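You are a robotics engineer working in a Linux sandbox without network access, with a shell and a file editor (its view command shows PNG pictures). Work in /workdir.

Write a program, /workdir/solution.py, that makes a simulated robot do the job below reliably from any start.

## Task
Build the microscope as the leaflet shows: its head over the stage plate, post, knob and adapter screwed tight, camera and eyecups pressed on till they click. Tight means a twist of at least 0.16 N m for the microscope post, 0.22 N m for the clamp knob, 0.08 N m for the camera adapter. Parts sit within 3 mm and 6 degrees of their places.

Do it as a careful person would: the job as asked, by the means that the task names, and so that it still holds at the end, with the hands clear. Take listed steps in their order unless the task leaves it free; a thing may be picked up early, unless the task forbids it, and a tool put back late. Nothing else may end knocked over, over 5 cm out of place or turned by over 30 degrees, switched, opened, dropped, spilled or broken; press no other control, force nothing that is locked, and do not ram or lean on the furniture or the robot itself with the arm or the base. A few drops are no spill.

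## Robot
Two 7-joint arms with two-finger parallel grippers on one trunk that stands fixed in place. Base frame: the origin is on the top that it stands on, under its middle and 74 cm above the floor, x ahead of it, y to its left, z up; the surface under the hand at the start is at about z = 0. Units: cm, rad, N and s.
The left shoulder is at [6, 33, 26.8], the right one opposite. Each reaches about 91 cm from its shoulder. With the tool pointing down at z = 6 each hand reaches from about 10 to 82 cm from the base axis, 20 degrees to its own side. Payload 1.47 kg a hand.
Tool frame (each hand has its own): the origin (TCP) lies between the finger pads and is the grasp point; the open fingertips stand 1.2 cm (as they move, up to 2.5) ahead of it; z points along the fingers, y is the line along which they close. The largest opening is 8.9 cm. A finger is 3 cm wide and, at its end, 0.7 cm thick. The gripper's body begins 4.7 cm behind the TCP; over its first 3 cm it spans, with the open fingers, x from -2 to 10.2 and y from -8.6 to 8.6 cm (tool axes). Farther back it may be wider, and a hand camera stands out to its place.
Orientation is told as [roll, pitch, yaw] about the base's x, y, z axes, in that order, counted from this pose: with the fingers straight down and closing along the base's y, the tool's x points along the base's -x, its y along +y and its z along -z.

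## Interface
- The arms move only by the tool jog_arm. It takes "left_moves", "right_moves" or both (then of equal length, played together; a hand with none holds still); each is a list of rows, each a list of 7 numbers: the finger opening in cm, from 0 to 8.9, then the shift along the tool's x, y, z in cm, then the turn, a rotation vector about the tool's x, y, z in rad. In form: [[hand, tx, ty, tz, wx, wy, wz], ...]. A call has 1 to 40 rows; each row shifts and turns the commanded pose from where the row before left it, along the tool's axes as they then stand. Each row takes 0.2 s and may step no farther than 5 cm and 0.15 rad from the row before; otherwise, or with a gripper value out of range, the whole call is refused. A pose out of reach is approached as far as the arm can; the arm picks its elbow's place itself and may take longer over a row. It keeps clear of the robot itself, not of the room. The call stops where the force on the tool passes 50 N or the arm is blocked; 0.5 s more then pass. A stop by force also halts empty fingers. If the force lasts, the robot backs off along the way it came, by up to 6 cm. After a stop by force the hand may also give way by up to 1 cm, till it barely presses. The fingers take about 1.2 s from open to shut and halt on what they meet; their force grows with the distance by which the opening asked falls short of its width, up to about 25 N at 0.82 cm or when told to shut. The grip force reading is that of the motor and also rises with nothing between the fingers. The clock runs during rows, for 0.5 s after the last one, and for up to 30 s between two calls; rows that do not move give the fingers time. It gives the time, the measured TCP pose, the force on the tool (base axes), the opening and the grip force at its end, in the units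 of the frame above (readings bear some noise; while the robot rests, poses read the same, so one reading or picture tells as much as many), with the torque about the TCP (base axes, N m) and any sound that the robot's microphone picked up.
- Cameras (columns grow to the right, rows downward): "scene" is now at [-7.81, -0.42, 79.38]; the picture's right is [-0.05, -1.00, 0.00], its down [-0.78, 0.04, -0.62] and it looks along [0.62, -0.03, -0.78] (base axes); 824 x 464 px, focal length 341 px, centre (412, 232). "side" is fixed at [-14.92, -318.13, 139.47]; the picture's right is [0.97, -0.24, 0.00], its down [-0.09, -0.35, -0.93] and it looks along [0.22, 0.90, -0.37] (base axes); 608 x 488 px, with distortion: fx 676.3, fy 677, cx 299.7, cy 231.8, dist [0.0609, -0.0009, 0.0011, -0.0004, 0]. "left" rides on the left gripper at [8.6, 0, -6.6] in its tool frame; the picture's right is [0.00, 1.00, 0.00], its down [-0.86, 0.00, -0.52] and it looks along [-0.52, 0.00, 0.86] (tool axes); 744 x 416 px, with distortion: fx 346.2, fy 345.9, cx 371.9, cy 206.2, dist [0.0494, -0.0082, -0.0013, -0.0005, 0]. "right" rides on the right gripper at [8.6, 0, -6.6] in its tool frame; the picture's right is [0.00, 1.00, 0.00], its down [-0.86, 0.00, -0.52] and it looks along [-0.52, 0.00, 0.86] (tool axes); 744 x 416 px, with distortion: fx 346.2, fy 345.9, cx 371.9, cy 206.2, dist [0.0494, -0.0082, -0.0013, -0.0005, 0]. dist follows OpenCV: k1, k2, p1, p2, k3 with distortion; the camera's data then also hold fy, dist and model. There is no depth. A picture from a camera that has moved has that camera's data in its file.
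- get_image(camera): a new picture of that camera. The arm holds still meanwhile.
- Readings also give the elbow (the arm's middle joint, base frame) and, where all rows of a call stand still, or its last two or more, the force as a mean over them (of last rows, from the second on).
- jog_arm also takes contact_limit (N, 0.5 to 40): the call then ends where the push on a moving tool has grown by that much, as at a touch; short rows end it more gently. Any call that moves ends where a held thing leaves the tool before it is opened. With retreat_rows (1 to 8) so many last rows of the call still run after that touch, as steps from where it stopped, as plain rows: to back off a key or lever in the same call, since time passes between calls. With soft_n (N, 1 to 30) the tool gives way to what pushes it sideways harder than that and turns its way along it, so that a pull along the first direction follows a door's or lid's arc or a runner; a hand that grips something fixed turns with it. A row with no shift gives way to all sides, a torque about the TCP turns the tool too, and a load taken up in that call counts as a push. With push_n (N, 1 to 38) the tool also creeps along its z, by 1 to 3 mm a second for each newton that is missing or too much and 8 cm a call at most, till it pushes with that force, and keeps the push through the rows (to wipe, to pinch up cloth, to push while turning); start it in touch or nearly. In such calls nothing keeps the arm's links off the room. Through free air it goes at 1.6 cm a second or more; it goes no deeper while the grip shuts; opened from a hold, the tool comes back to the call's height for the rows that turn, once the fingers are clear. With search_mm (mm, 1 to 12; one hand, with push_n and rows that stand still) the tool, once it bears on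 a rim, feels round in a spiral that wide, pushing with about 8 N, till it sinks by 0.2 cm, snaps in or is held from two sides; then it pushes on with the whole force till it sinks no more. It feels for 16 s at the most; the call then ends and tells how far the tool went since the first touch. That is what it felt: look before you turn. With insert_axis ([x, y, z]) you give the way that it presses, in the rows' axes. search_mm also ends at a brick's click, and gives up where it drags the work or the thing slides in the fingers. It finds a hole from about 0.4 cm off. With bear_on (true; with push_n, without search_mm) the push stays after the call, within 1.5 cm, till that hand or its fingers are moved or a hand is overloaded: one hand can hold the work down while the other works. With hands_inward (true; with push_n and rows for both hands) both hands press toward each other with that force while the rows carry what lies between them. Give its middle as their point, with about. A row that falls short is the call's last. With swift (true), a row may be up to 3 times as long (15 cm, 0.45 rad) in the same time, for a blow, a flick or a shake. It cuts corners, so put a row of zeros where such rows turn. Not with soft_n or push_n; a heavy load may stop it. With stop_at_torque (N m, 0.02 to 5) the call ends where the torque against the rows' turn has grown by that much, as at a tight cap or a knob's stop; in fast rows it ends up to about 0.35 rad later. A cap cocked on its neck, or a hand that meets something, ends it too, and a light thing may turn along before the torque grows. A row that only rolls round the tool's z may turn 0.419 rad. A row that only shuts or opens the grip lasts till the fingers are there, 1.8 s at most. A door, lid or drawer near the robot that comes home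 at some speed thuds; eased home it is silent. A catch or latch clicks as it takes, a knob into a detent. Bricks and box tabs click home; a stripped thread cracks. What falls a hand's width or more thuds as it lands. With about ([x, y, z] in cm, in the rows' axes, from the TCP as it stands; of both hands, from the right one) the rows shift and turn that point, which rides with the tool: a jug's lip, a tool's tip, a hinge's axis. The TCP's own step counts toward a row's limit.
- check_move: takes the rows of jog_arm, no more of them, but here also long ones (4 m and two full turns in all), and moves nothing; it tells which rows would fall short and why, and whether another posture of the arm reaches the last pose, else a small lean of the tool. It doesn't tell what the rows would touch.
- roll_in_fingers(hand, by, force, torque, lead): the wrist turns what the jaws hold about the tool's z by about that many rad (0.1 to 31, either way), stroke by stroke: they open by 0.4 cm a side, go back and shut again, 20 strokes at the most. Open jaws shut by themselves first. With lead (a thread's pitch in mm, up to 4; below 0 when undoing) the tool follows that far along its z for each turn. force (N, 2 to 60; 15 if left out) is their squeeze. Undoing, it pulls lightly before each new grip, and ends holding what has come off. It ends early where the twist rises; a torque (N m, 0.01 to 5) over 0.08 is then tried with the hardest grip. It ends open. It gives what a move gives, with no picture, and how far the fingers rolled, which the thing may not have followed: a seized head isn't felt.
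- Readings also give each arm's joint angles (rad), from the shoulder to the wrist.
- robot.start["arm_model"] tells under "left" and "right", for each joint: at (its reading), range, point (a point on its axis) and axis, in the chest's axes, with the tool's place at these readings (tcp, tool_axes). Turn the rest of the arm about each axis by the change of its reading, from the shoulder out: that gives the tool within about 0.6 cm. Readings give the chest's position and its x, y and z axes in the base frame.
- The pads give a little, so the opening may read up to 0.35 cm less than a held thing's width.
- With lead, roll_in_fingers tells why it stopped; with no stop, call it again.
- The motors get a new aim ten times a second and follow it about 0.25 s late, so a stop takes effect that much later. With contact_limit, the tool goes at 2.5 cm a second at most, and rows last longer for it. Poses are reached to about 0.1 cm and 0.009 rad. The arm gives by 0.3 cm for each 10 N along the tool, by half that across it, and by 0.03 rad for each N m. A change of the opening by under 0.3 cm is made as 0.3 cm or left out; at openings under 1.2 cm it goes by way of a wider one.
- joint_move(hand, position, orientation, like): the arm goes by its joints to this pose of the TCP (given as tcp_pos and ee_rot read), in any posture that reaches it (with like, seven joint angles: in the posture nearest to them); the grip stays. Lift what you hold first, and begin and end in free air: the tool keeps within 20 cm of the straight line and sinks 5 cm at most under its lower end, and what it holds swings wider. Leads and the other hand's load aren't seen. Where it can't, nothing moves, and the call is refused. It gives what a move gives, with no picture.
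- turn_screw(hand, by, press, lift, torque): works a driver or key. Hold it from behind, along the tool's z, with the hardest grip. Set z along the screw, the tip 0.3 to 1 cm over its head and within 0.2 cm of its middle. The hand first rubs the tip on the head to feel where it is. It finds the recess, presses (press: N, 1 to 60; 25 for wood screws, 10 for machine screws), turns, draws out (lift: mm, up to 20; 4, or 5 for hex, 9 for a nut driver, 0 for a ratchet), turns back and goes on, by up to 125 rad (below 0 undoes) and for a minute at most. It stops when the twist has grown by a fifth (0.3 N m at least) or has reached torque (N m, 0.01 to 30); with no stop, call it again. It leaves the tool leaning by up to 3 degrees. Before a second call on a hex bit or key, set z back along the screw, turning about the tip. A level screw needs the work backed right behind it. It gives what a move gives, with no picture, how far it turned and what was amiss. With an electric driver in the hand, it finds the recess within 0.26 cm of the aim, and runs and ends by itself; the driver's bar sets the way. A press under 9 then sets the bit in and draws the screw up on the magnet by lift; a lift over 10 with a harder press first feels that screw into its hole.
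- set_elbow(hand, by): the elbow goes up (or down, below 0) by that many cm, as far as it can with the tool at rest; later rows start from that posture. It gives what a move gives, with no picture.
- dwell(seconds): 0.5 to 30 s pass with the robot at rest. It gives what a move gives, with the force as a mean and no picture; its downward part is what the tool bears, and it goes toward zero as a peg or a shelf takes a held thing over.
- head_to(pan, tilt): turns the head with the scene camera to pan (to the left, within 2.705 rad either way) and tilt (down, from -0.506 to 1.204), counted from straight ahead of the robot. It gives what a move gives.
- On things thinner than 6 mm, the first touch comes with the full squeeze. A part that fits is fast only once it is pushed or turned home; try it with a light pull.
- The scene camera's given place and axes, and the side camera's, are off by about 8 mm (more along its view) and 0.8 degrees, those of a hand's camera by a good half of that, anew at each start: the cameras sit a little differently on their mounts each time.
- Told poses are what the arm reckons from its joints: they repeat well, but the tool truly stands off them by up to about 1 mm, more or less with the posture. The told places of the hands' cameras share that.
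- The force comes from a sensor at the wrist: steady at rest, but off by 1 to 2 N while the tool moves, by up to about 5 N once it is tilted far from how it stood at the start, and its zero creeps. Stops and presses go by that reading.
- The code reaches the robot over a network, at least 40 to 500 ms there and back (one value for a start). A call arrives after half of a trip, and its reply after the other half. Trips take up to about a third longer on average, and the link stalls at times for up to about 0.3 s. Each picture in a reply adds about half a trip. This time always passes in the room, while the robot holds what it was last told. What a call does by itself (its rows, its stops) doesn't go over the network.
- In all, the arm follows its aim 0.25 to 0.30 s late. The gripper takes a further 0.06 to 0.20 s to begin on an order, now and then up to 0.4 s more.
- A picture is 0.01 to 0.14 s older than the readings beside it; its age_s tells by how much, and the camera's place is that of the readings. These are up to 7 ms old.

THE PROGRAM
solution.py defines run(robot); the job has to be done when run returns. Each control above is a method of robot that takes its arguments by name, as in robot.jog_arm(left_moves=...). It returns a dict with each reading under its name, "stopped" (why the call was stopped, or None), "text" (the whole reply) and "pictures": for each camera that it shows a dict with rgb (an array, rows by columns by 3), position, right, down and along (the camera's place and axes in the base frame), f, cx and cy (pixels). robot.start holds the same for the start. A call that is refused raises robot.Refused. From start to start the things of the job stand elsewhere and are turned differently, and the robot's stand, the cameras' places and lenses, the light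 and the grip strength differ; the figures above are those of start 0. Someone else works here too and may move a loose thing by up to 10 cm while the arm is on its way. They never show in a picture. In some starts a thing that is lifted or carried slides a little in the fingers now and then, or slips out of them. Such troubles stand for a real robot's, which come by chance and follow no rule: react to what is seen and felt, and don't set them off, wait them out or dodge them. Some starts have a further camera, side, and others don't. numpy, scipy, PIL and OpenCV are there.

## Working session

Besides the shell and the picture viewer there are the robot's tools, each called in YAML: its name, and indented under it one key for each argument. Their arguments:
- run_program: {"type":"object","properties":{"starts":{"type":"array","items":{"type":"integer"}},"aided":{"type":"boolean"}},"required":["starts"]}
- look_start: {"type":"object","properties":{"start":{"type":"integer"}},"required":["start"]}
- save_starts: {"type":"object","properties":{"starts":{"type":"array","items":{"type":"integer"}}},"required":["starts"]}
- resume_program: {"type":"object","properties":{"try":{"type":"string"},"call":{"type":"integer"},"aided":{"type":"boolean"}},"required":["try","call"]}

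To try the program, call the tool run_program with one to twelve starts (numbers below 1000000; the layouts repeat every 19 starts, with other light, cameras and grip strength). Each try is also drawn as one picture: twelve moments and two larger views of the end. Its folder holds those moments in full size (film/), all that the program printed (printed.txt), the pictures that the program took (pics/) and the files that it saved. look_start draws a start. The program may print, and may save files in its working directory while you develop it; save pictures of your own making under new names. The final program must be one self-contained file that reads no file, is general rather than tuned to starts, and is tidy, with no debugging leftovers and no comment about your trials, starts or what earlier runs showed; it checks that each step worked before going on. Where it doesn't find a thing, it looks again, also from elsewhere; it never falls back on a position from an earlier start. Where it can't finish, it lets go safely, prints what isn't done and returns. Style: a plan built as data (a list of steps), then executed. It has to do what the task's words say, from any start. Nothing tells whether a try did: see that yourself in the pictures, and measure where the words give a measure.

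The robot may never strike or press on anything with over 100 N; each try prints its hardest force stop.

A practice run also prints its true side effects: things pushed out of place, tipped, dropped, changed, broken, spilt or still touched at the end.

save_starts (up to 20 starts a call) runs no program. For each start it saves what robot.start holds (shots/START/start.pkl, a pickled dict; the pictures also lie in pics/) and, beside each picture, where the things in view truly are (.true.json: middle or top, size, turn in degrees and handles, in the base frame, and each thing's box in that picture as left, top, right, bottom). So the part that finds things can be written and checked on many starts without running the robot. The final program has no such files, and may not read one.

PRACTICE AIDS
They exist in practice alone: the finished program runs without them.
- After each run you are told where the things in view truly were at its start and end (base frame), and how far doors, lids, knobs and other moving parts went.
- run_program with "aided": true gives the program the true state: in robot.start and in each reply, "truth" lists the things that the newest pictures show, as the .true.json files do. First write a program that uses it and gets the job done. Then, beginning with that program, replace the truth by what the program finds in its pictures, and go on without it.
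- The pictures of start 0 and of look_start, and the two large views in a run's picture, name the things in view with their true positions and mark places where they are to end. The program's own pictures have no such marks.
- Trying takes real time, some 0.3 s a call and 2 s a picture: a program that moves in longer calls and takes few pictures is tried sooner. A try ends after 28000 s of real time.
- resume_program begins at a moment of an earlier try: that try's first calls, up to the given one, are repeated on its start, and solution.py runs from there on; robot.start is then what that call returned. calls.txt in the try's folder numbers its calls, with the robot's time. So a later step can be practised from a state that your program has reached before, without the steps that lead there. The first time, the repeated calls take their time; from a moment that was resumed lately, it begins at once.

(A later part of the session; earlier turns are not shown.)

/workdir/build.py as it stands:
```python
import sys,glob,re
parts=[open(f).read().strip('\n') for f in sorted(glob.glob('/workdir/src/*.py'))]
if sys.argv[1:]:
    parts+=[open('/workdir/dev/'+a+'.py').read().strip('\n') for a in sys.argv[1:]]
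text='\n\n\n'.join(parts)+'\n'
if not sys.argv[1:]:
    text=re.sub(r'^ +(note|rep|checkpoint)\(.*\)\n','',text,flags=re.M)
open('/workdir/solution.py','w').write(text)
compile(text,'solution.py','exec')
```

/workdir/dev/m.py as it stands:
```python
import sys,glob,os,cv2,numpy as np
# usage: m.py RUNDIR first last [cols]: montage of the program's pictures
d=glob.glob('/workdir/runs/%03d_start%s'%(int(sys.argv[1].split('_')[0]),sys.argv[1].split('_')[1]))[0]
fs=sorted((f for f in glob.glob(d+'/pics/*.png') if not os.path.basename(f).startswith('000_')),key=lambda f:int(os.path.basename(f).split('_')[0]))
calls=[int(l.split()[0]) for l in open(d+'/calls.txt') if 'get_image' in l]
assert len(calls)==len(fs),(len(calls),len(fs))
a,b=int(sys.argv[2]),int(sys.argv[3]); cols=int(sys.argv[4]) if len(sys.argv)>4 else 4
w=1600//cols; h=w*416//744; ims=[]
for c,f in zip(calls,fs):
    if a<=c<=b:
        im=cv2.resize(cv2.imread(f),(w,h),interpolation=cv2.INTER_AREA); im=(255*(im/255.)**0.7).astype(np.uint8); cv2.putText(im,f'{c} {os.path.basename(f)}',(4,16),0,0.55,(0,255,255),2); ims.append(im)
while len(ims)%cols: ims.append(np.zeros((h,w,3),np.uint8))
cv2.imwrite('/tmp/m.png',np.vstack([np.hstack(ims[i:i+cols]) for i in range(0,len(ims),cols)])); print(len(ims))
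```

View /tmp/m.png

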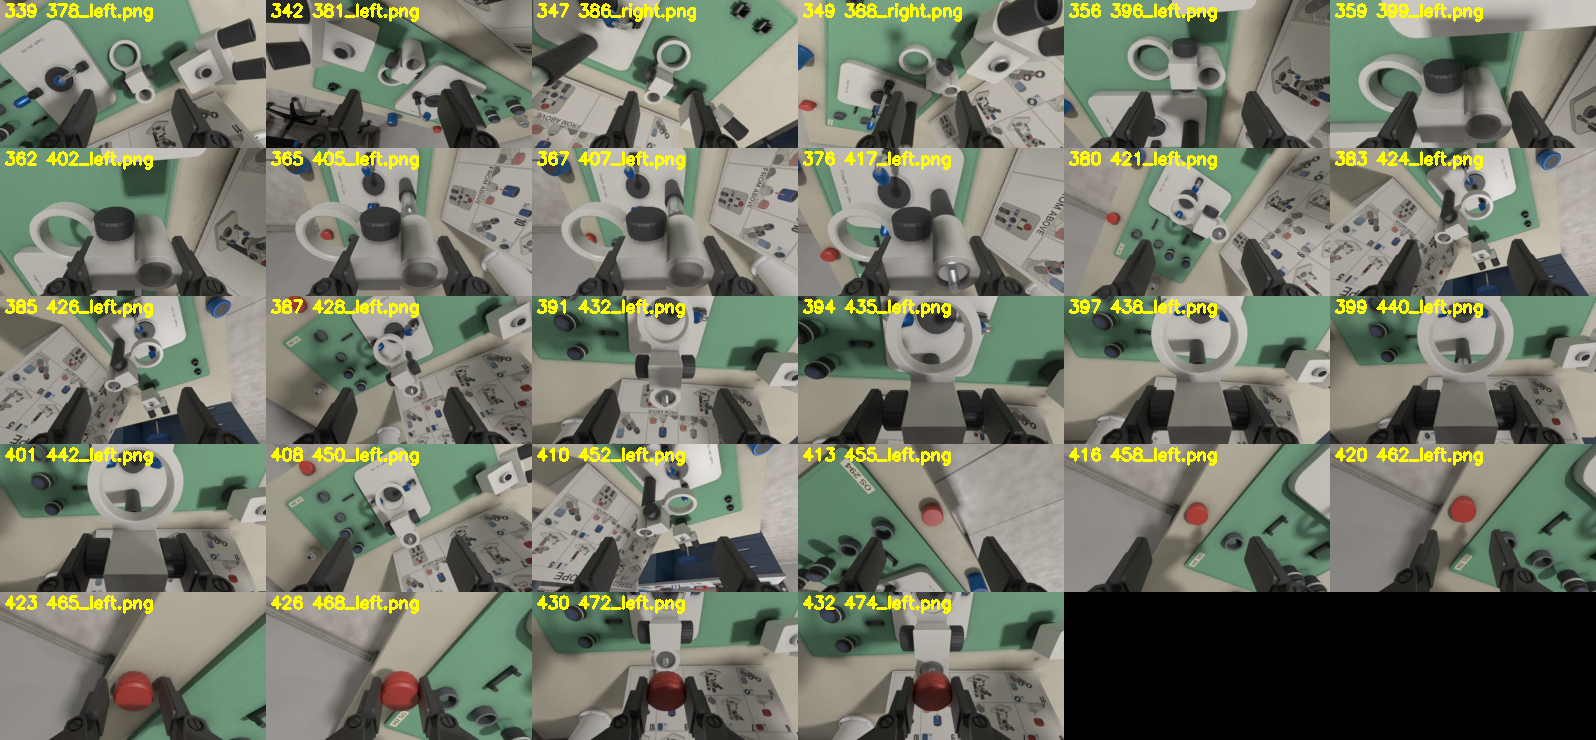

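```bash
cd /workdir && for s in 192 194; do echo $s; grep "roll_in" runs/065_start$s/calls.txt | awk '{printf "%s(%ss) ",$1,$2}'; echo; done; python3 dev/m.py 065_194 375 500 6; cp /tmp/m.png /tmp/m1.png; python3 dev/m.py 065_192 620 715 6
```

```text
192
298(616.1s) 299(638.2s) 435(935.8s) 436(1001.1s) 437(1037.9s) 450(1065.8s) 469(1112.1s) 532(1271.1s) 
194
269(579.7s) 270(602.6s) 431(965.0s) 432(1029.9s) 433(1067.6s) 449(1101.8s) 470(1149.7s) 539(1329.9s) 
30
30
```

View /tmp/m1.png

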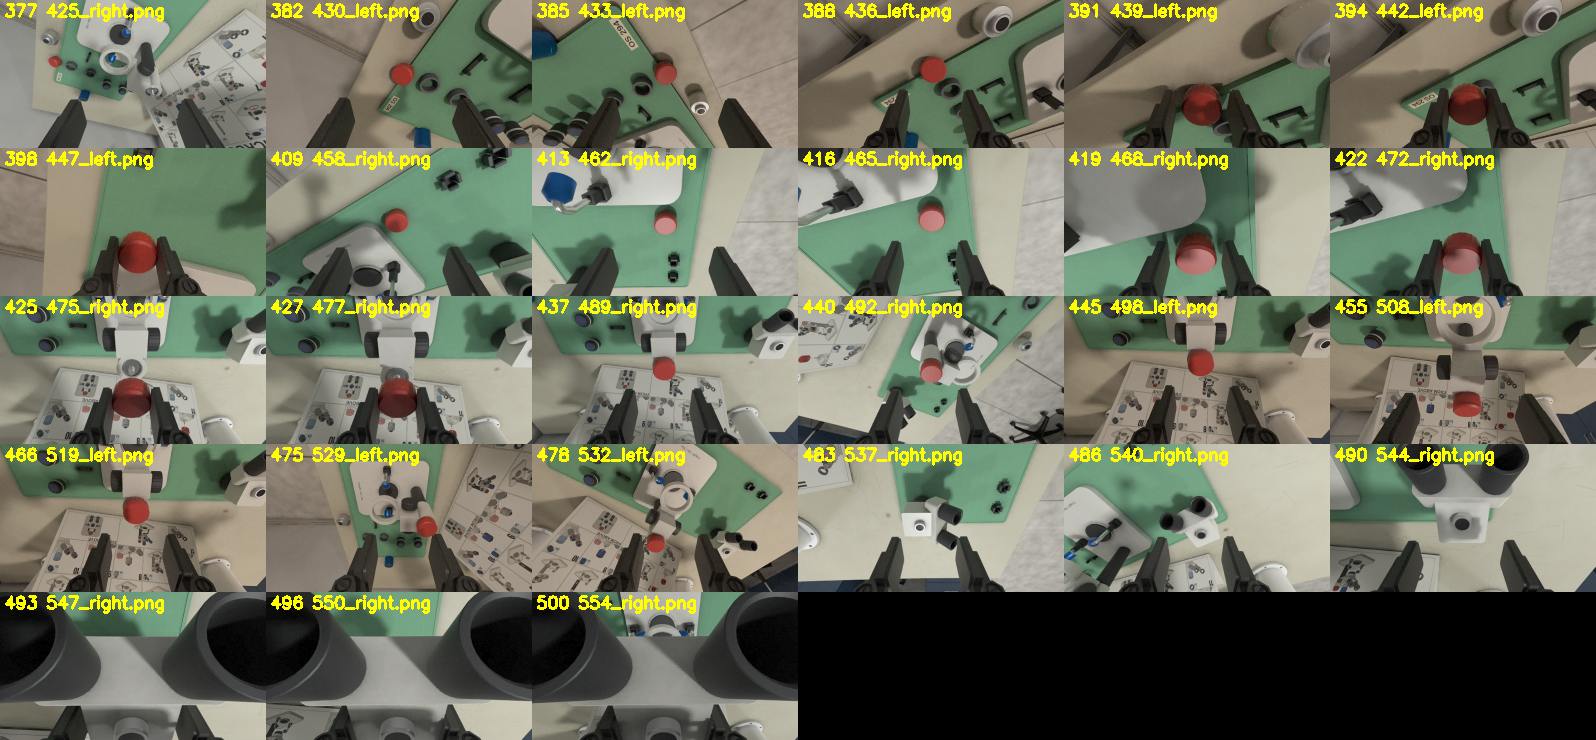

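View /tmp/m.png

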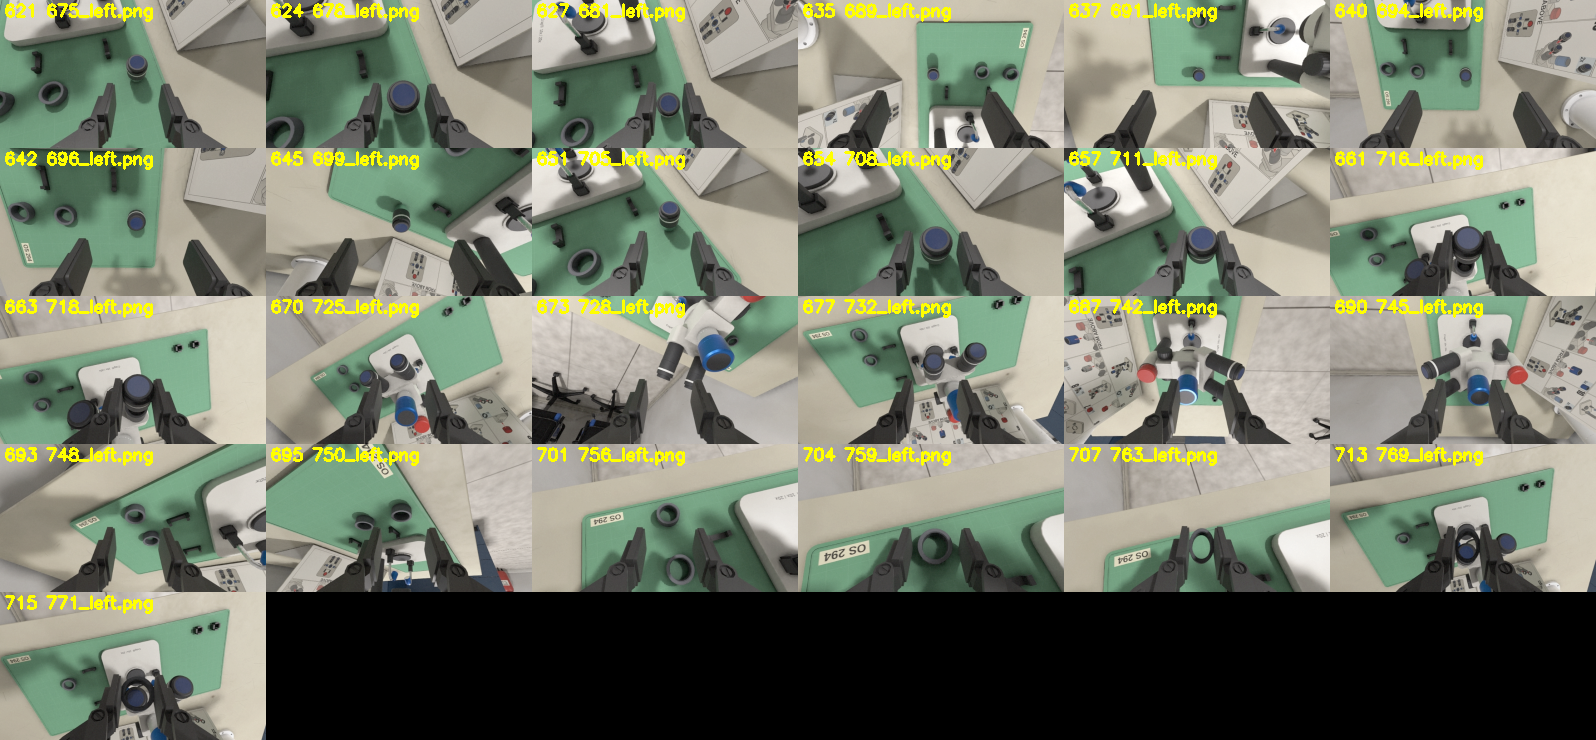

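```bash
cd /workdir && python3 dev/m.py 065_194 305 376 6; cp /tmp/m.png /tmp/m1.png; python3 dev/m.py 065_192 335 410 6; python3 -c "
import cv2,numpy as np
cv2.imwrite('/tmp/m.png',np.vstack([cv2.imread('/tmp/m1.png'),cv2.imread('/tmp/m.png')]))"; sed -n 315,362p runs/065_start194/calls.txt | awk '{printf "%s:%s:%s ",$1,$2,substr($4,1,3)}'
```

```text
18
18
315:685.6:joi 316:687.5:joi 317:689.9:joi 318:690.1:get 319:692.4:joi 320:695.2:joi 321:695.4:get 322:697.8:joi 323:699.5:jog 324:701.4:joi 325:702.6:joi 326:702.8:get 327:705.3:jog 328:707.5:jog 329:707.7:get 330:710.0:jog 331:712.3:jog 332:714.7:jog 333:717.0:jog 334:719.2:jog 335:720.2:joi 336:723.0:joi 337:725.6:joi 338:725.9:get 339:728.7:joi 340:728.9:get 341:731.0:joi 342:733.0:joi 343:733.2:get 344:738.0:joi 345:739.6:joi 346:742.1:joi 347:743.8:joi 348:744.0:get 349:747.4:joi 350:748.6:joi 351:748.8:get 352:756.1:joi 353:757.7:jog 354:759.0:joi 355:760.2:joi 356:760.4:get 357:762.9:jog 358:765.0:jog 359:765.2:get 360:767.5:jog 361:770.2:jog 362:770.4:get 
```

View /tmp/m.png

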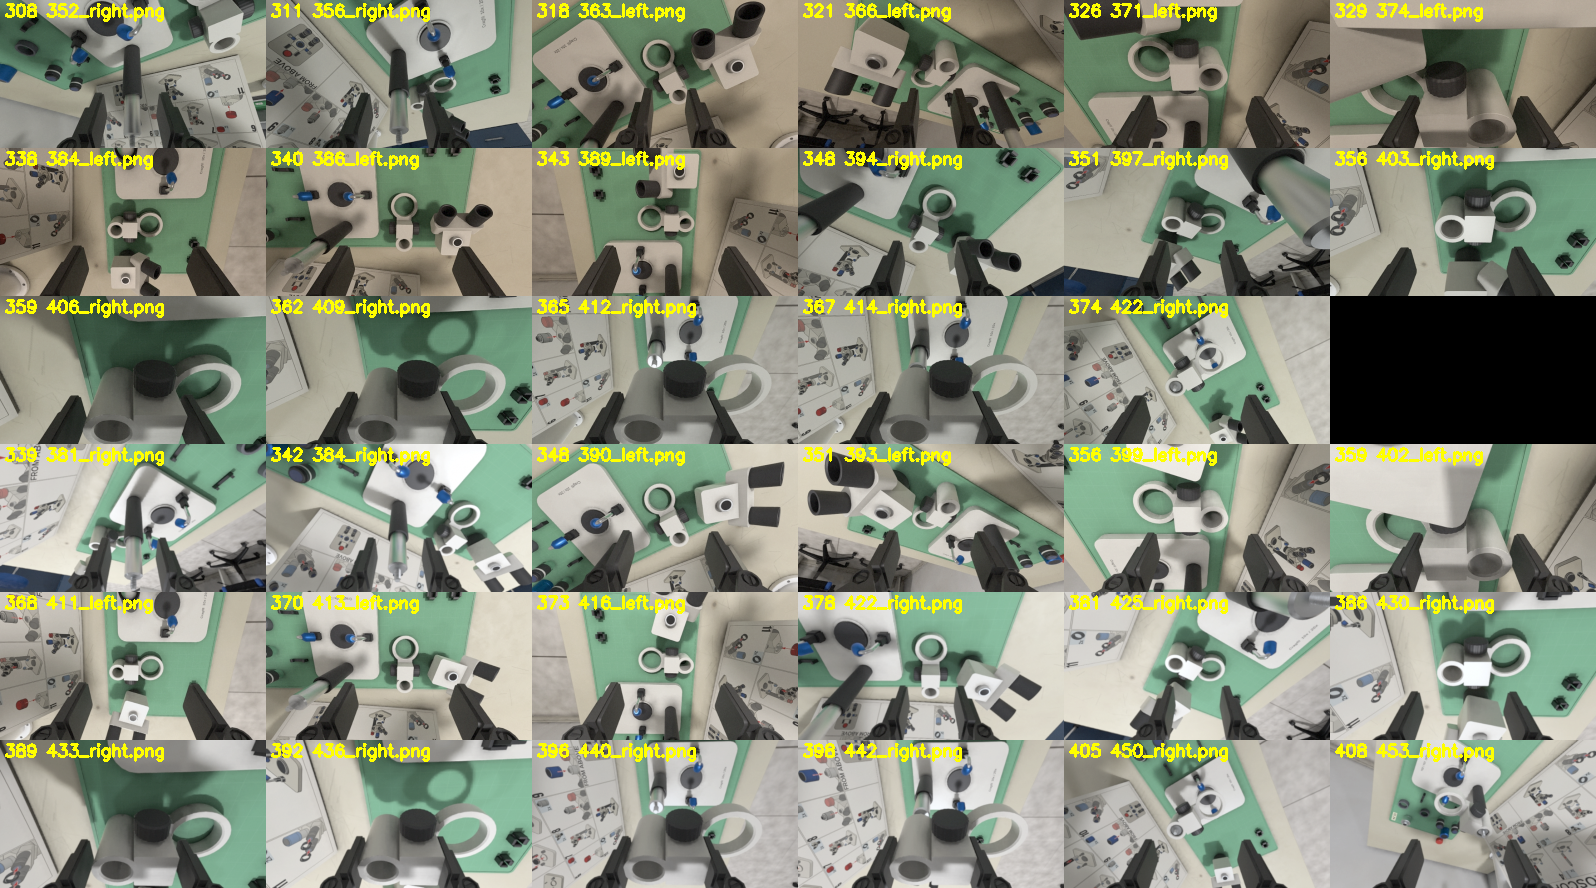

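```bash
cd /workdir && python3 build.py && python3 dev/lint.py; awk 'length>120' solution.py | wc -l; wc -l solution.py; md5sum solution.py; rm -rf /tmp/src_v17; cp -r src /tmp/src_v17; cp solution.py /tmp/solution_v17.py; diff /tmp/solution_v16.py solution.py
```

```text
unused global _
UNDEFINED move {'stride'}
2645 lines; 0 over 120
0
2644 solution.py
fb1b11d841b27b87632cddfe0538de07  solution.py
1303a1304,1348
> def contrasts(view, points, neighbours, others):
>     """How unlike the colours of points and their neighbours are in a view; NaN where it doesn't show both."""
>     both = np.stack([points, neighbours]).reshape(-1, 3)
>     pixels, sights = view.project(both), both - view.eye
>     depth = first_hit([*view.screens, *others], view.eye, unit(sights))[0]
>     shown = (view.inside(pixels) & (depth > np.linalg.norm(sights, axis=1))).reshape(2, -1).all(0)
>     a, b = view.read(view.rgb, pixels.reshape(2, -1, 2))
>     unlike = np.linalg.norm(a - b, axis=1) / (np.linalg.norm(a + b, axis=1) + 0.01)
>     return np.where(shown, unlike, np.nan).reshape(points.shape[:-1])
> 
> 
> def shows_ends(view, T, slides, others):
>     """For each slide along its axis from pose T: how plainly a view shows both ends of a post's shaft there."""
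>     radius, _, half = MODELS['post'][0].half
>     facing = unit(apply(inverse(T), view.eye) * (1, 1, 0))
>     rim = radius * spin(np.outer(np.linspace(-0.8, 0.8, 7), Z)) @ facing
>     points = np.vstack([rim, rim + 2 * half * Z]) + slides[:, None, None] * Z
>     steps = contrasts(view, apply(T, points - 0.15 * Z), apply(T, points + 0.15 * Z), others)
>     return np.nan_to_num(ramp(steps, 0.01, 0.08), nan=0.3).mean(1)
> 
> 
> def shows_stud(view, T, others):
>     """From 1, where a view shows the thin stud of a post at pose T, to -1, where it shows that there is none."""
>     shaft, stud = (s.moved(T) for s in MODELS['post'][:2])
>     axis = apply(stud.T, np.outer((-0.2, 0.1, 0.4), Z))
>     aside = 0.8 * unit(np.cross(T[:3, 2], axis[1] - view.eye))
>     contrast = np.minimum(*(contrasts(view, axis, axis + s * aside, [shaft, *others]) for s in (-1, 1)))
>     return np.nan_to_num(2 * ramp(contrast, 0.03, 0.09) - 1).mean()
> 
> 
> def both_ways(kind, T):
>     """The pose T of a round part, and that pose turned end for end about the middle of its body."""
>     body = max(MODELS[kind], key=lambda s: s.half.prod()).T
>     return [T, T @ body @ turned(X * PI) @ inverse(body)]
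> 
> 
> def fit_lying_post(views, T, others):
>     """Fits a post that lies along the axis of pose T; its long edges tell neither where it ends nor which way round."""
>     slides = np.arange(-3, 3.01, 0.1)
>     worth = sum(shows_ends(view, T, slides, others) for view in views) - 0.03 * np.abs(slides)
>     poses = both_ways('post', T @ pose(slides[worth.argmax()] * Z))
>     T = max(poses, key=lambda T: sum(shows_stud(view, T, others) for view in views))
>     return fit_loose(views, 'post', T, others, (4, 2), 0.2)
> 
> 
1306,1307c1351,1353
<     kind, body = thing.kind, max(MODELS[thing.kind], key=lambda s: s.half.prod()).T
<     poses = [thing.T, thing.T @ body @ turned(X * PI) @ inverse(body)]
---
>     kind, poses = thing.kind, both_ways(thing.kind, thing.T)
>     if kind == 'post' and abs(thing.T[2, 2]) < 0.5:
>         return fit_lying_post(views, thing.T, others)[0]
1356a1403,1404
>         if kind == 'post' and abs(T[2, 2]) < 0.5:
>             T, strength = fit_lying_post(views, T, others)
```

run_program:
  starts: [195,196,197,198,199,210]

```text
start 195: the program ran to its end; ended at 1799 s after 789 calls; force stops 0; side effects: none; picture: runs/066_start195/film.png
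truly, at the start (base frame, cm): stage plate middle [39.9, 20.4, 1.1], turned -103.0 degrees; spot lamp middle [62.9, -23.4, 1.5], turned 15.0 degrees; spot lamp middle [67.0, -29.8, 1.2], turned 105.0 degrees; spacer sleeve middle [57.8, -22.1, 6.2], turned -29.0 degrees; focus arm middle [45.9, -23.5, 3.7], turned 90.0 degrees; microscope head middle [39.1, -37.5, 6.6], turned -87.0 degrees; eyepiece middle [39.7, 12.3, 3.2], turned 140.0 degrees; eyepiece middle [48.0, 11.5, 3.2], turned 90.0 degrees; microscope post middle [51.2, 5.2, 2.4], turned 90.0 degrees; clamp knob middle [51.5, 31.1, 1.0], turned -125.0 degrees; eyecup middle [54.7, 11.5, 1.5], turned 90.0 degrees; eyecup middle [61.5, 11.5, 1.5], turned 90.0 degrees; camera adapter middle [68.8, -7.0, 1.9], turned 100.0 degrees; microscope camera middle [60.1, 25.0, 2.4], turned -21.0 degrees; microscope leaflet middle [23.2, 0.3, 13.3], turned 89.0 degrees; microscope base middle [51.5, -8.0, 2.2], turned 90.0 degrees
truly, at the end (base frame, cm): stage plate middle [52.0, -8.0, 2.7], turned -133.0 degrees; spot lamp middle [52.0, -13.0, 6.1], turned 90.0 degrees; spot lamp middle [52.1, -3.1, 6.1], turned -90.0 degrees; spacer sleeve middle [43.7, -8.0, 7.8], turned 5.0 degrees; focus arm middle [48.5, -8.0, 16.3], turned 90.0 degrees; microscope head middle [54.2, -8.0, 17.0], turned 89.0 degrees; eyepiece middle [59.3, -11.1, 22.3], turned -96.0 degrees; eyepiece middle [59.4, -4.9, 22.3], turned 39.0 degrees; microscope post middle [43.6, -8.0, 11.4], turned 86.0 degrees; clamp knob middle [43.6, -8.0, 20.2], turned 171.0 degrees; eyecup middle [61.2, -11.2, 24.2], turned 115.0 degrees; eyecup middle [61.2, -5.0, 24.2], turned 84.0 degrees; camera adapter middle [52.0, -8.0, 21.8], turned 99.0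 degrees; microscope camera middle [52.0, -8.0, 24.8], turned 157.0 degrees
Setback with the left lamp: the fingers missed the lamp.
Setback with the left lamp: the right hand finds no way with the lamp.
Setback with the right lamp: the fingers missed the lamp.
Setback with the right lamp: the fingers missed the lamp.
Setback with the right eyepiece: the eyepiece has slipped.
The microscope is built.

start 196: the program ran to its end; ended at 1379 s after 635 calls; force stops 0; side effects: none; picture: runs/066_start196/film.png
truly, at the start (base frame, cm): stage plate middle [36.4, 35.7, 0.8], turned -66.0 degrees; spot lamp middle [65.3, -16.3, 1.5], turned -21.0 degrees; spot lamp middle [66.6, 3.8, 1.3], turned -59.0 degrees; spacer sleeve middle [61.5, -13.5, 6.2], turned 90.0 degrees; focus arm middle [45.9, -13.5, 3.7], turned 90.0 degrees; microscope head middle [50.4, -25.9, 6.6], turned -18.0 degrees; eyepiece middle [41.5, 21.5, 3.2], turned 90.0 degrees; eyepiece middle [48.0, 21.5, 3.2], turned 90.0 degrees; microscope post middle [51.2, 15.2, 2.4], turned 90.0 degrees; clamp knob middle [65.4, 38.6, 1.0], turned -1.0 degrees; eyecup middle [54.5, 22.8, 1.5], turned -133.0 degrees; eyecup middle [61.5, 21.5, 1.5], turned 90.0 degrees; camera adapter middle [69.7, 24.8, 1.9], turned 149.0 degrees; microscope camera middle [53.0, 33.2, 2.6], turned -1.0 degrees; microscope leaflet middle [20.6, -3.3, 13.3], turned 88.0 degrees; microscope base middle [51.5, 2.0, 2.2], turned 90.0 degrees
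truly, at the end (base frame, cm): stage plate middle [51.9, 2.0, 2.7], turned -65.0 degrees; spot lamp middle [52.0, -3.0, 6.1], turned 90.0 degrees; spot lamp middle [51.9, 6.9, 6.1], turned -90.0 degrees; spacer sleeve middle [43.6, 1.9, 7.8], turned 120.0 degrees; focus arm middle [48.4, 2.0, 16.3], turned 91.0 degrees; microscope head middle [54.1, 2.0, 17.0], turned 89.0 degrees; eyepiece middle [59.2, -1.1, 22.3], turned -158.0 degrees; eyepiece middle [59.3, 5.1, 22.3], turned 140.0 degrees; microscope post middle [43.6, 1.9, 11.4], turned -106.0 degrees; clamp knob middle [43.6, 1.9, 20.2], turned -56.0 degrees; eyecup middle [61.1, -1.2, 24.2], turned -108.0 degrees; eyecup middle [61.2, 5.0, 24.2], turned 90.0 degrees; camera adapter middle [51.9, 2.1, 21.8], turned 178.0 degrees; microscope camera middle [51.9, 2.1, 24.8], turned -32.0 degrees
The microscope is built.

start 197: the program ran to its end; ended at 1471 s after 665 calls; force stops 0; side effects: none; picture: runs/066_start197/film.png
truly, at the start (base frame, cm): stage plate middle [47.3, 37.9, 0.4], turned -98.0 degrees; spot lamp middle [63.4, -21.3, 1.5], turned 102.0 degrees; spot lamp middle [69.4, -1.5, 0.8], turned -135.0 degrees; spacer sleeve middle [62.7, -10.9, 6.2], turned -154.0 degrees; focus arm middle [45.9, -13.5, 3.7], turned 90.0 degrees; microscope head middle [41.2, -27.5, 6.6], turned 158.0 degrees; eyepiece middle [41.5, 21.5, 3.2], turned 90.0 degrees; eyepiece middle [48.0, 21.5, 3.2], turned 90.0 degrees; microscope post middle [51.3, 15.1, 2.4], turned 90.0 degrees; clamp knob middle [57.2, 35.0, 1.4], turned -129.0 degrees; eyecup middle [54.7, 21.5, 1.5], turned 90.0 degrees; eyecup middle [63.0, 20.5, 1.5], turned -145.0 degrees; camera adapter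 middle [69.4, 14.4, 1.9], turned 167.0 degrees; microscope camera middle [67.5, 33.2, 2.3], turned -13.0 degrees; microscope base middle [51.5, 2.0, 2.2], turned 90.0 degrees; work tray middle [51.5, 2.0, 1.1], turned 90.0 degrees
truly, at the end (base frame, cm): stage plate middle [52.0, 2.0, 2.7], turned -98.0 degrees; spot lamp middle [52.0, -3.0, 6.1], turned 90.0 degrees; spot lamp middle [52.0, 6.9, 6.1], turned -90.0 degrees; spacer sleeve middle [43.5, 1.9, 7.8], turned -123.0 degrees; focus arm middle [48.4, 1.9, 16.3], turned 90.0 degrees; microscope head middle [54.1, 1.9, 17.0], turned 91.0 degrees; eyepiece middle [59.3, -1.0, 22.4], turned -180.0 degrees; eyepiece middle [59.2, 5.1, 22.3], turned 142.0 degrees; microscope post middle [43.6, 1.9, 11.4], turned -167.0 degrees; clamp knob middle [43.6, 1.9, 20.2], turned 74.0 degrees; eyecup middle [61.3, -1.0, 24.2], turned 104.0 degrees; eyecup middle [61.0, 5.2, 24.2], turned -137.0 degrees; camera adapter middle [51.9, 1.9, 21.8], turned 153.0 degrees; microscope camera middle [51.9, 1.9, 24.8], turned -23.0 degrees
The microscope is built.

start 198: the program ran to its end; ended at 1637 s after 692 calls; force stops 0; side effects: none; picture: runs/066_start198/film.png
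truly, at the start (base frame, cm): stage plate middle [52.1, 19.9, 1.1], turned -20.0 degrees; spot lamp middle [59.9, -34.3, 1.5], turned -35.0 degrees; spot lamp middle [70.0, -37.5, 0.8], turned 152.0 degrees; spacer sleeve middle [58.3, -21.7, 6.2], turned 92.0 degrees; focus arm middle [45.9, -23.5, 3.7], turned 90.0 degrees; microscope head middle [42.5, -39.9, 6.6], turned 5.0 degrees; eyepiece middle [42.7, 10.2, 3.2], turned -34.0 degrees; eyepiece middle [48.0, 11.5, 3.2], turned 90.0 degrees; microscope post middle [51.3, 5.1, 2.4], turned 90.0 degrees; clamp knob middle [44.4, 25.7, 1.3], turned 175.0 degrees; eyecup middle [54.7, 11.5, 1.5], turned 90.0 degrees; eyecup middle [61.5, 11.5, 1.5], turned 90.0 degrees; camera adapter middle [65.9, -9.4, 2.6], turned 90.0 degrees; microscope camera middle [65.9, 20.9, 2.6], turned 25.0 degrees; microscope leaflet middle [21.3, -6.0, 13.3], turned 93.0 degrees; microscope base middle [51.5, -8.0, 2.2], turned 90.0 degrees
truly, at the end (base frame, cm): stage plate middle [52.0, -8.0, 2.7], turned 26.0 degrees; spot lamp middle [52.1, -3.1, 6.1], turned -90.0 degrees; spot lamp middle [52.0, -13.0, 6.1], turned 90.0 degrees; spacer sleeve middle [43.6, -8.1, 7.8], turned 91.0 degrees; focus arm middle [48.5, -8.0, 16.3], turned 90.0 degrees; microscope head middle [54.2, -8.1, 17.0], turned 90.0 degrees; eyepiece middle [59.3, -11.2, 22.4], turned -5.0 degrees; eyepiece middle [59.3, -5.0, 22.3], turned 99.0 degrees; microscope post middle [43.6, -8.0, 11.4], turned -169.0 degrees; clamp knob middle [43.6, -8.0, 20.2], turned 20.0 degrees; eyecup middle [61.2, -5.0, 24.2], turned 88.0 degrees; eyecup middle [61.1, -11.2, 24.2], turned 116.0 degrees; camera adapter middle [51.9, -8.1, 21.8], turned 15.0 degrees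; microscope camera middle [51.9, -8.1, 24.8], turned 9.0 degrees
Setback with the stage plate: the left hand finds no way with the stage plate.
The microscope is built.

start 199: the program ran to its end; ended at 1716 s after 697 calls; force stops 0; side effects: none; picture: runs/066_start199/film.png
truly, at the start (base frame, cm): stage plate middle [33.1, 35.8, 0.8], turned -29.0 degrees; spot lamp middle [62.3, -3.3, 1.2], turned 86.0 degrees; spot lamp middle [62.2, -24.5, 1.3], turned -37.0 degrees; spacer sleeve middle [56.3, -15.8, 6.2], turned 87.0 degrees; focus arm middle [40.9, -13.5, 3.7], turned 90.0 degrees; microscope head middle [40.2, -24.2, 6.6], turned 90.0 degrees; eyepiece middle [36.5, 21.5, 3.2], turned 90.0 degrees; eyepiece middle [42.7, 20.2, 3.2], turned -42.0 degrees; microscope post middle [46.3, 15.1, 2.4], turned 90.0 degrees; clamp knob middle [64.9, 7.5, 1.0], turned 138.0 degrees; eyecup middle [49.7, 21.5, 1.5], turned 90.0 degrees; eyecup middle [56.5, 21.5, 1.5], turned 90.0 degrees; camera adapter middle [54.6, 40.2, 1.9], turned 163.0 degrees; microscope camera middle [37.3, 26.9, 2.6], turned 17.0 degrees; microscope base middle [46.5, 2.0, 2.2], turned 90.0 degrees; work tray middle [46.5, 2.0, 1.1], turned 90.0 degrees
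truly, at the end (base frame, cm): stage plate middle [47.0, 1.9, 2.7], turned -115.0 degrees; spot lamp middle [47.0, 6.9, 6.1], turned -90.0 degrees; spot lamp middle [47.0, -3.0, 6.1], turned 90.0 degrees; spacer sleeve middle [38.6, 1.9, 7.8], turned 100.0 degrees; focus arm middle [43.5, 1.9, 16.3], turned 90.0 degrees; microscope head middle [49.1, 1.9, 17.0], turned 90.0 degrees; eyepiece middle [54.3, -1.2, 22.4], turned -137.0 degrees; eyepiece middle [54.3, 5.0, 22.3], turned 82.0 degrees; microscope post middle [38.6, 1.9, 11.4], turned 70.0 degrees; clamp knob middle [38.6, 1.9, 20.2], turned 65.0 degrees; eyecup middle [56.3, -1.2, 24.2], turned 115.0 degrees; eyecup middle [56.1, 5.0, 24.2], turned 90.0 degrees; camera adapter middle [46.9, 1.9, 21.8], turned 163.0 degrees; microscope camera middle [46.9, 1.9, 24.8], turned 48.0 degrees
Setback with the stage plate: the fingers missed the stage plate.
The microscope is built.

start 210: the program ran to its end; ended at 1429 s after 693 calls; force stops 0; side effects: none; picture: runs/066_start210/film.png
truly, at the start (base frame, cm): stage plate middle [42.6, 41.4, 1.1], turned -178.0 degrees; spot lamp middle [70.0, -15.4, 0.8], turned -66.0 degrees; spot lamp middle [56.5, -11.7, 1.5], turned -142.0 degrees; spacer sleeve middle [60.3, -2.1, 6.2], turned -84.0 degrees; focus arm middle [45.9, -3.5, 3.7], turned 90.0 degrees; microscope head middle [43.9, -17.4, 6.6], turned 76.0 degrees; eyepiece middle [41.5, 31.5, 3.2], turned 90.0 degrees; eyepiece middle [48.0, 31.5, 3.2], turned 90.0 degrees; microscope post middle [51.3, 25.1, 2.4], turned 90.0 degrees; clamp knob middle [50.2, 52.4, 1.0], turned -83.0 degrees; eyecup middle [54.7, 31.5, 1.5], turned 90.0 degrees; eyecup middle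 [62.2, 32.2, 1.5], turned -11.0 degrees; camera adapter middle [60.7, 45.4, 2.3], turned -131.0 degrees; microscope camera middle [69.7, 23.0, 1.9], turned -49.0 degrees; microscope leaflet middle [21.7, 1.9, 13.3], turned 96.0 degrees; microscope base middle [51.5, 12.0, 2.2], turned 90.0 degrees
truly, at the end (base frame, cm): stage plate middle [52.0, 12.0, 2.7], turned 137.0 degrees; spot lamp middle [52.0, 16.9, 6.1], turned -90.0 degrees; spot lamp middle [52.0, 7.0, 6.1], turned 90.0 degrees; spacer sleeve middle [43.6, 12.0, 7.8], turned 22.0 degrees; focus arm middle [48.4, 12.0, 16.3], turned 90.0 degrees; microscope head middle [54.1, 12.0, 17.0], turned 90.0 degrees; eyepiece middle [59.3, 15.0, 22.3], turned 69.0 degrees; eyepiece middle [59.3, 8.8, 22.4], turned 43.0 degrees; microscope post middle [43.6, 12.0, 11.4], turned 147.0 degrees; clamp knob middle [43.6, 12.0, 20.2], turned -135.0 degrees; eyecup middle [61.1, 15.0, 24.2], turned 79.0 degrees; eyecup middle [61.2, 8.9, 24.2], turned -3.0 degrees; camera adapter middle [51.9, 12.0, 21.8], turned -39.0 degrees; microscope camera middle [51.9, 12.0, 24.8], turned -80.0 degrees
Setback with the left lamp: the fingers missed the lamp.
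Setback with the camera adapter: the fingers missed the adapter.
Setback with the left eyecup: the fingers missed the eyecup.
The microscope is built.
```

View /workdir/runs/066_start195/film.png

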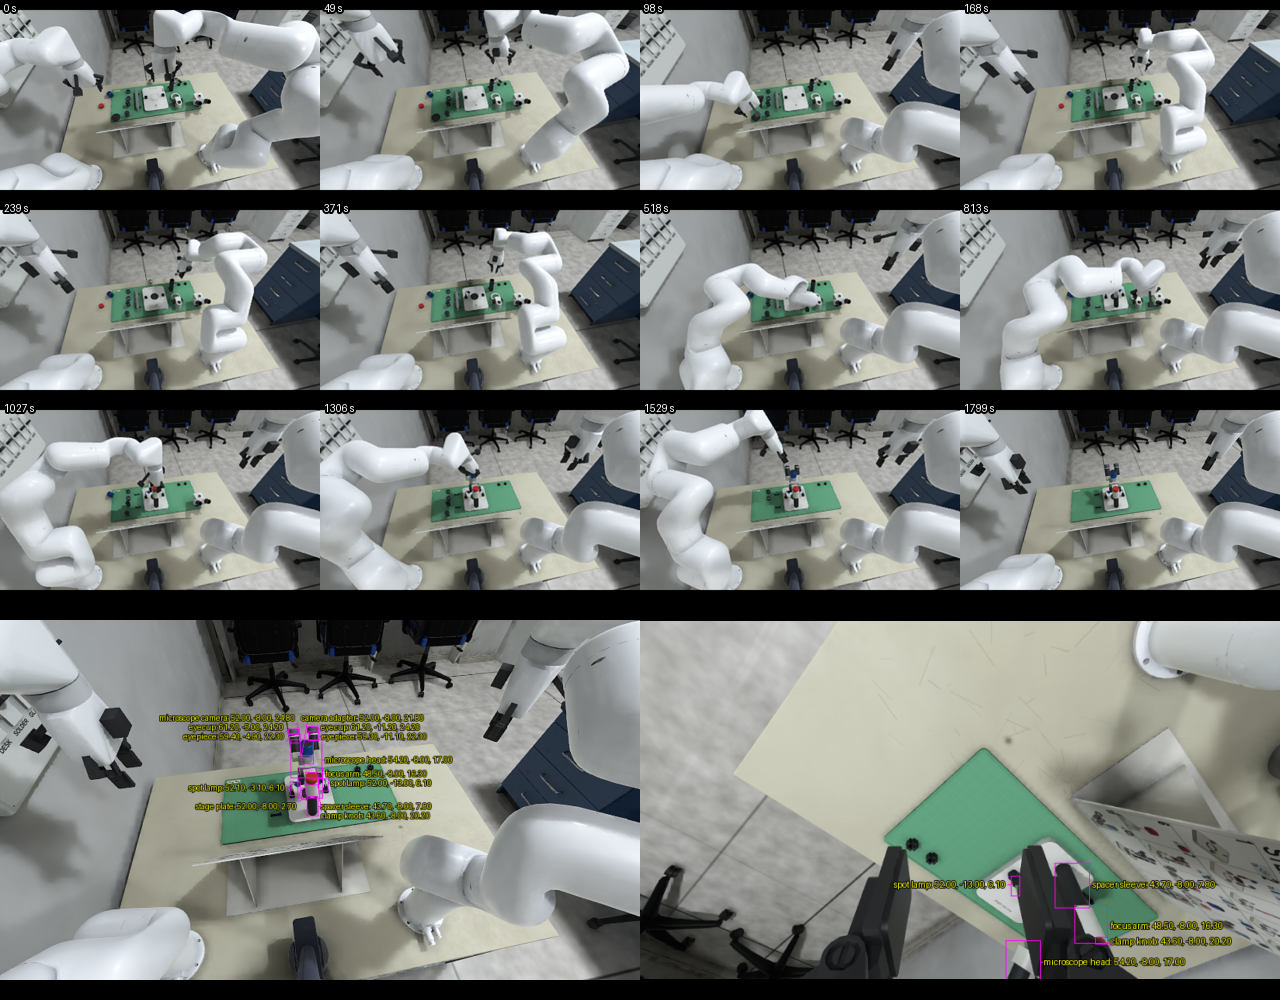

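```bash
cd /workdir; cat runs/066_start195/printed.txt; sed -n 1,140p runs/066_start195/calls.txt | cut -c1-150
```

```text
Setback with the left lamp: the fingers missed the lamp.
Setback with the left lamp: the right hand finds no way with the lamp.
Setback with the right lamp: the fingers missed the lamp.
Setback with the right lamp: the fingers missed the lamp.
Setback with the right eyepiece: the eyepiece has slipped.
The microscope is built.
1 1.9 s joint_move
2 4.0 s joint_move
3 5.0 s joint_move
4 7.8 s joint_move
5 10.5 s joint_move
6 13.2 s joint_move
7 13.4 s get_image
8 16.3 s joint_move
9 16.5 s get_image
10 18.8 s joint_move
11 20.9 s joint_move
12 21.2 s get_image
13 23.3 s joint_move
14 23.6 s get_image
15 25.8 s joint_move
16 27.9 s joint_move
17 28.1 s get_image
18 31.1 s joint_move
19 31.3 s get_image
20 34.3 s joint_move
21 37.1 s joint_move
22 40.0 s joint_move
23 40.2 s get_image
24 42.0 s joint_move
25 44.2 s joint_move
26 46.8 s joint_move
27 49.3 s joint_move
28 51.8 s joint_move
29 52.0 s get_image
30 55.0 s joint_move
31 55.2 s get_image
32 57.6 s joint_move
33 59.7 s joint_move
34 60.0 s get_image
35 63.0 s joint_move
36 63.3 s get_image
37 66.4 s joint_move
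38 68.5 s joint_move
39 68.8 s get_image
40 71.6 s joint_move
41 71.8 s get_image
42 74.3 s joint_move
43 74.6 s get_image
44 91.9 s joint_move
45 93.7 s joint_move
46 96.3 s joint_move
47 97.9 s joint_move
48 98.1 s get_image
49 100.6 s joint_move
50 102.8 s joint_move
51 103.0 s get_image
52 105.4 s jog_arm
53 106.6 s joint_move
54 106.9 s get_image
55 109.6 s jog_arm
56 111.8 s jog_arm
57 112.0 s get_image
58 114.4 s jog_arm
59 117.2 s jog_arm
60 117.4 s get_image
61 119.4 s joint_move
62 121.8 s joint_move
63 123.5 s joint_move
64 123.8 s get_image
65 126.8 s jog_arm
66 127.0 s get_image
67 128.9 s jog_arm
68 130.5 s jog_arm
69 131.9 s jog_arm
70 140.0 s jog_arm
71 141.4 s jog_arm
72 143.4 s jog_arm
73 144.9 s joint_move
74 145.2 s get_image
75 148.0 s joint_move
76 148.3 s get_image
77 156.9 s joint_move
78 158.4 s joint_move
79 160.7 s joint_move
80 163.3 s joint_move
81 164.9 s joint_move
82 165.2 s get_image
83 168.4 s joint_move
84 170.5 s joint_move
85 170.8 s get_image
86 179.5 s joint_move
87 179.7 s get_image
88 182.5 s joint_move
89 182.8 s get_image
90 191.7 s jog_arm
91 193.0 s joint_move
92 193.3 s get_image
93 195.7 s jog_arm
94 197.9 s jog_arm
95 198.1 s get_image
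96 199.9 s jog_arm
97 202.2 s jog_arm
98 204.2 s jog_arm
99 213.2 s joint_move
100 213.4 s get_image
101 215.8 s joint_move
102 217.9 s joint_move
103 218.2 s get_image
104 227.4 s jog_arm
105 229.0 s joint_move
106 229.2 s get_image
107 231.8 s jog_arm
108 234.2 s jog_arm
109 234.5 s get_image
110 236.3 s jog_arm
111 239.1 s jog_arm
112 239.4 s get_image
113 241.1 s joint_move
114 243.8 s joint_move
115 244.1 s get_image
116 247.0 s jog_arm
117 249.5 s jog_arm
118 250.9 s jog_arm
119 252.3 s jog_arm
120 254.3 s jog_arm
121 256.4 s joint_move
122 256.6 s get_image
123 259.2 s joint_move
124 261.4 s joint_move
125 261.7 s get_image
126 265.0 s joint_move
127 267.0 s joint_move
128 268.1 s joint_move
129 268.4 s get_image
130 270.8 s jog_arm
131 273.2 s jog_arm
132 273.5 s get_image
133 275.3 s jog_arm
134 278.2 s jog_arm
135 278.5 s get_image
136 281.3 s jog_arm
137 286.8 s joint_move
138 290.3 s joint_move
139 292.9 s joint_move
140 295.5 s joint_move
```

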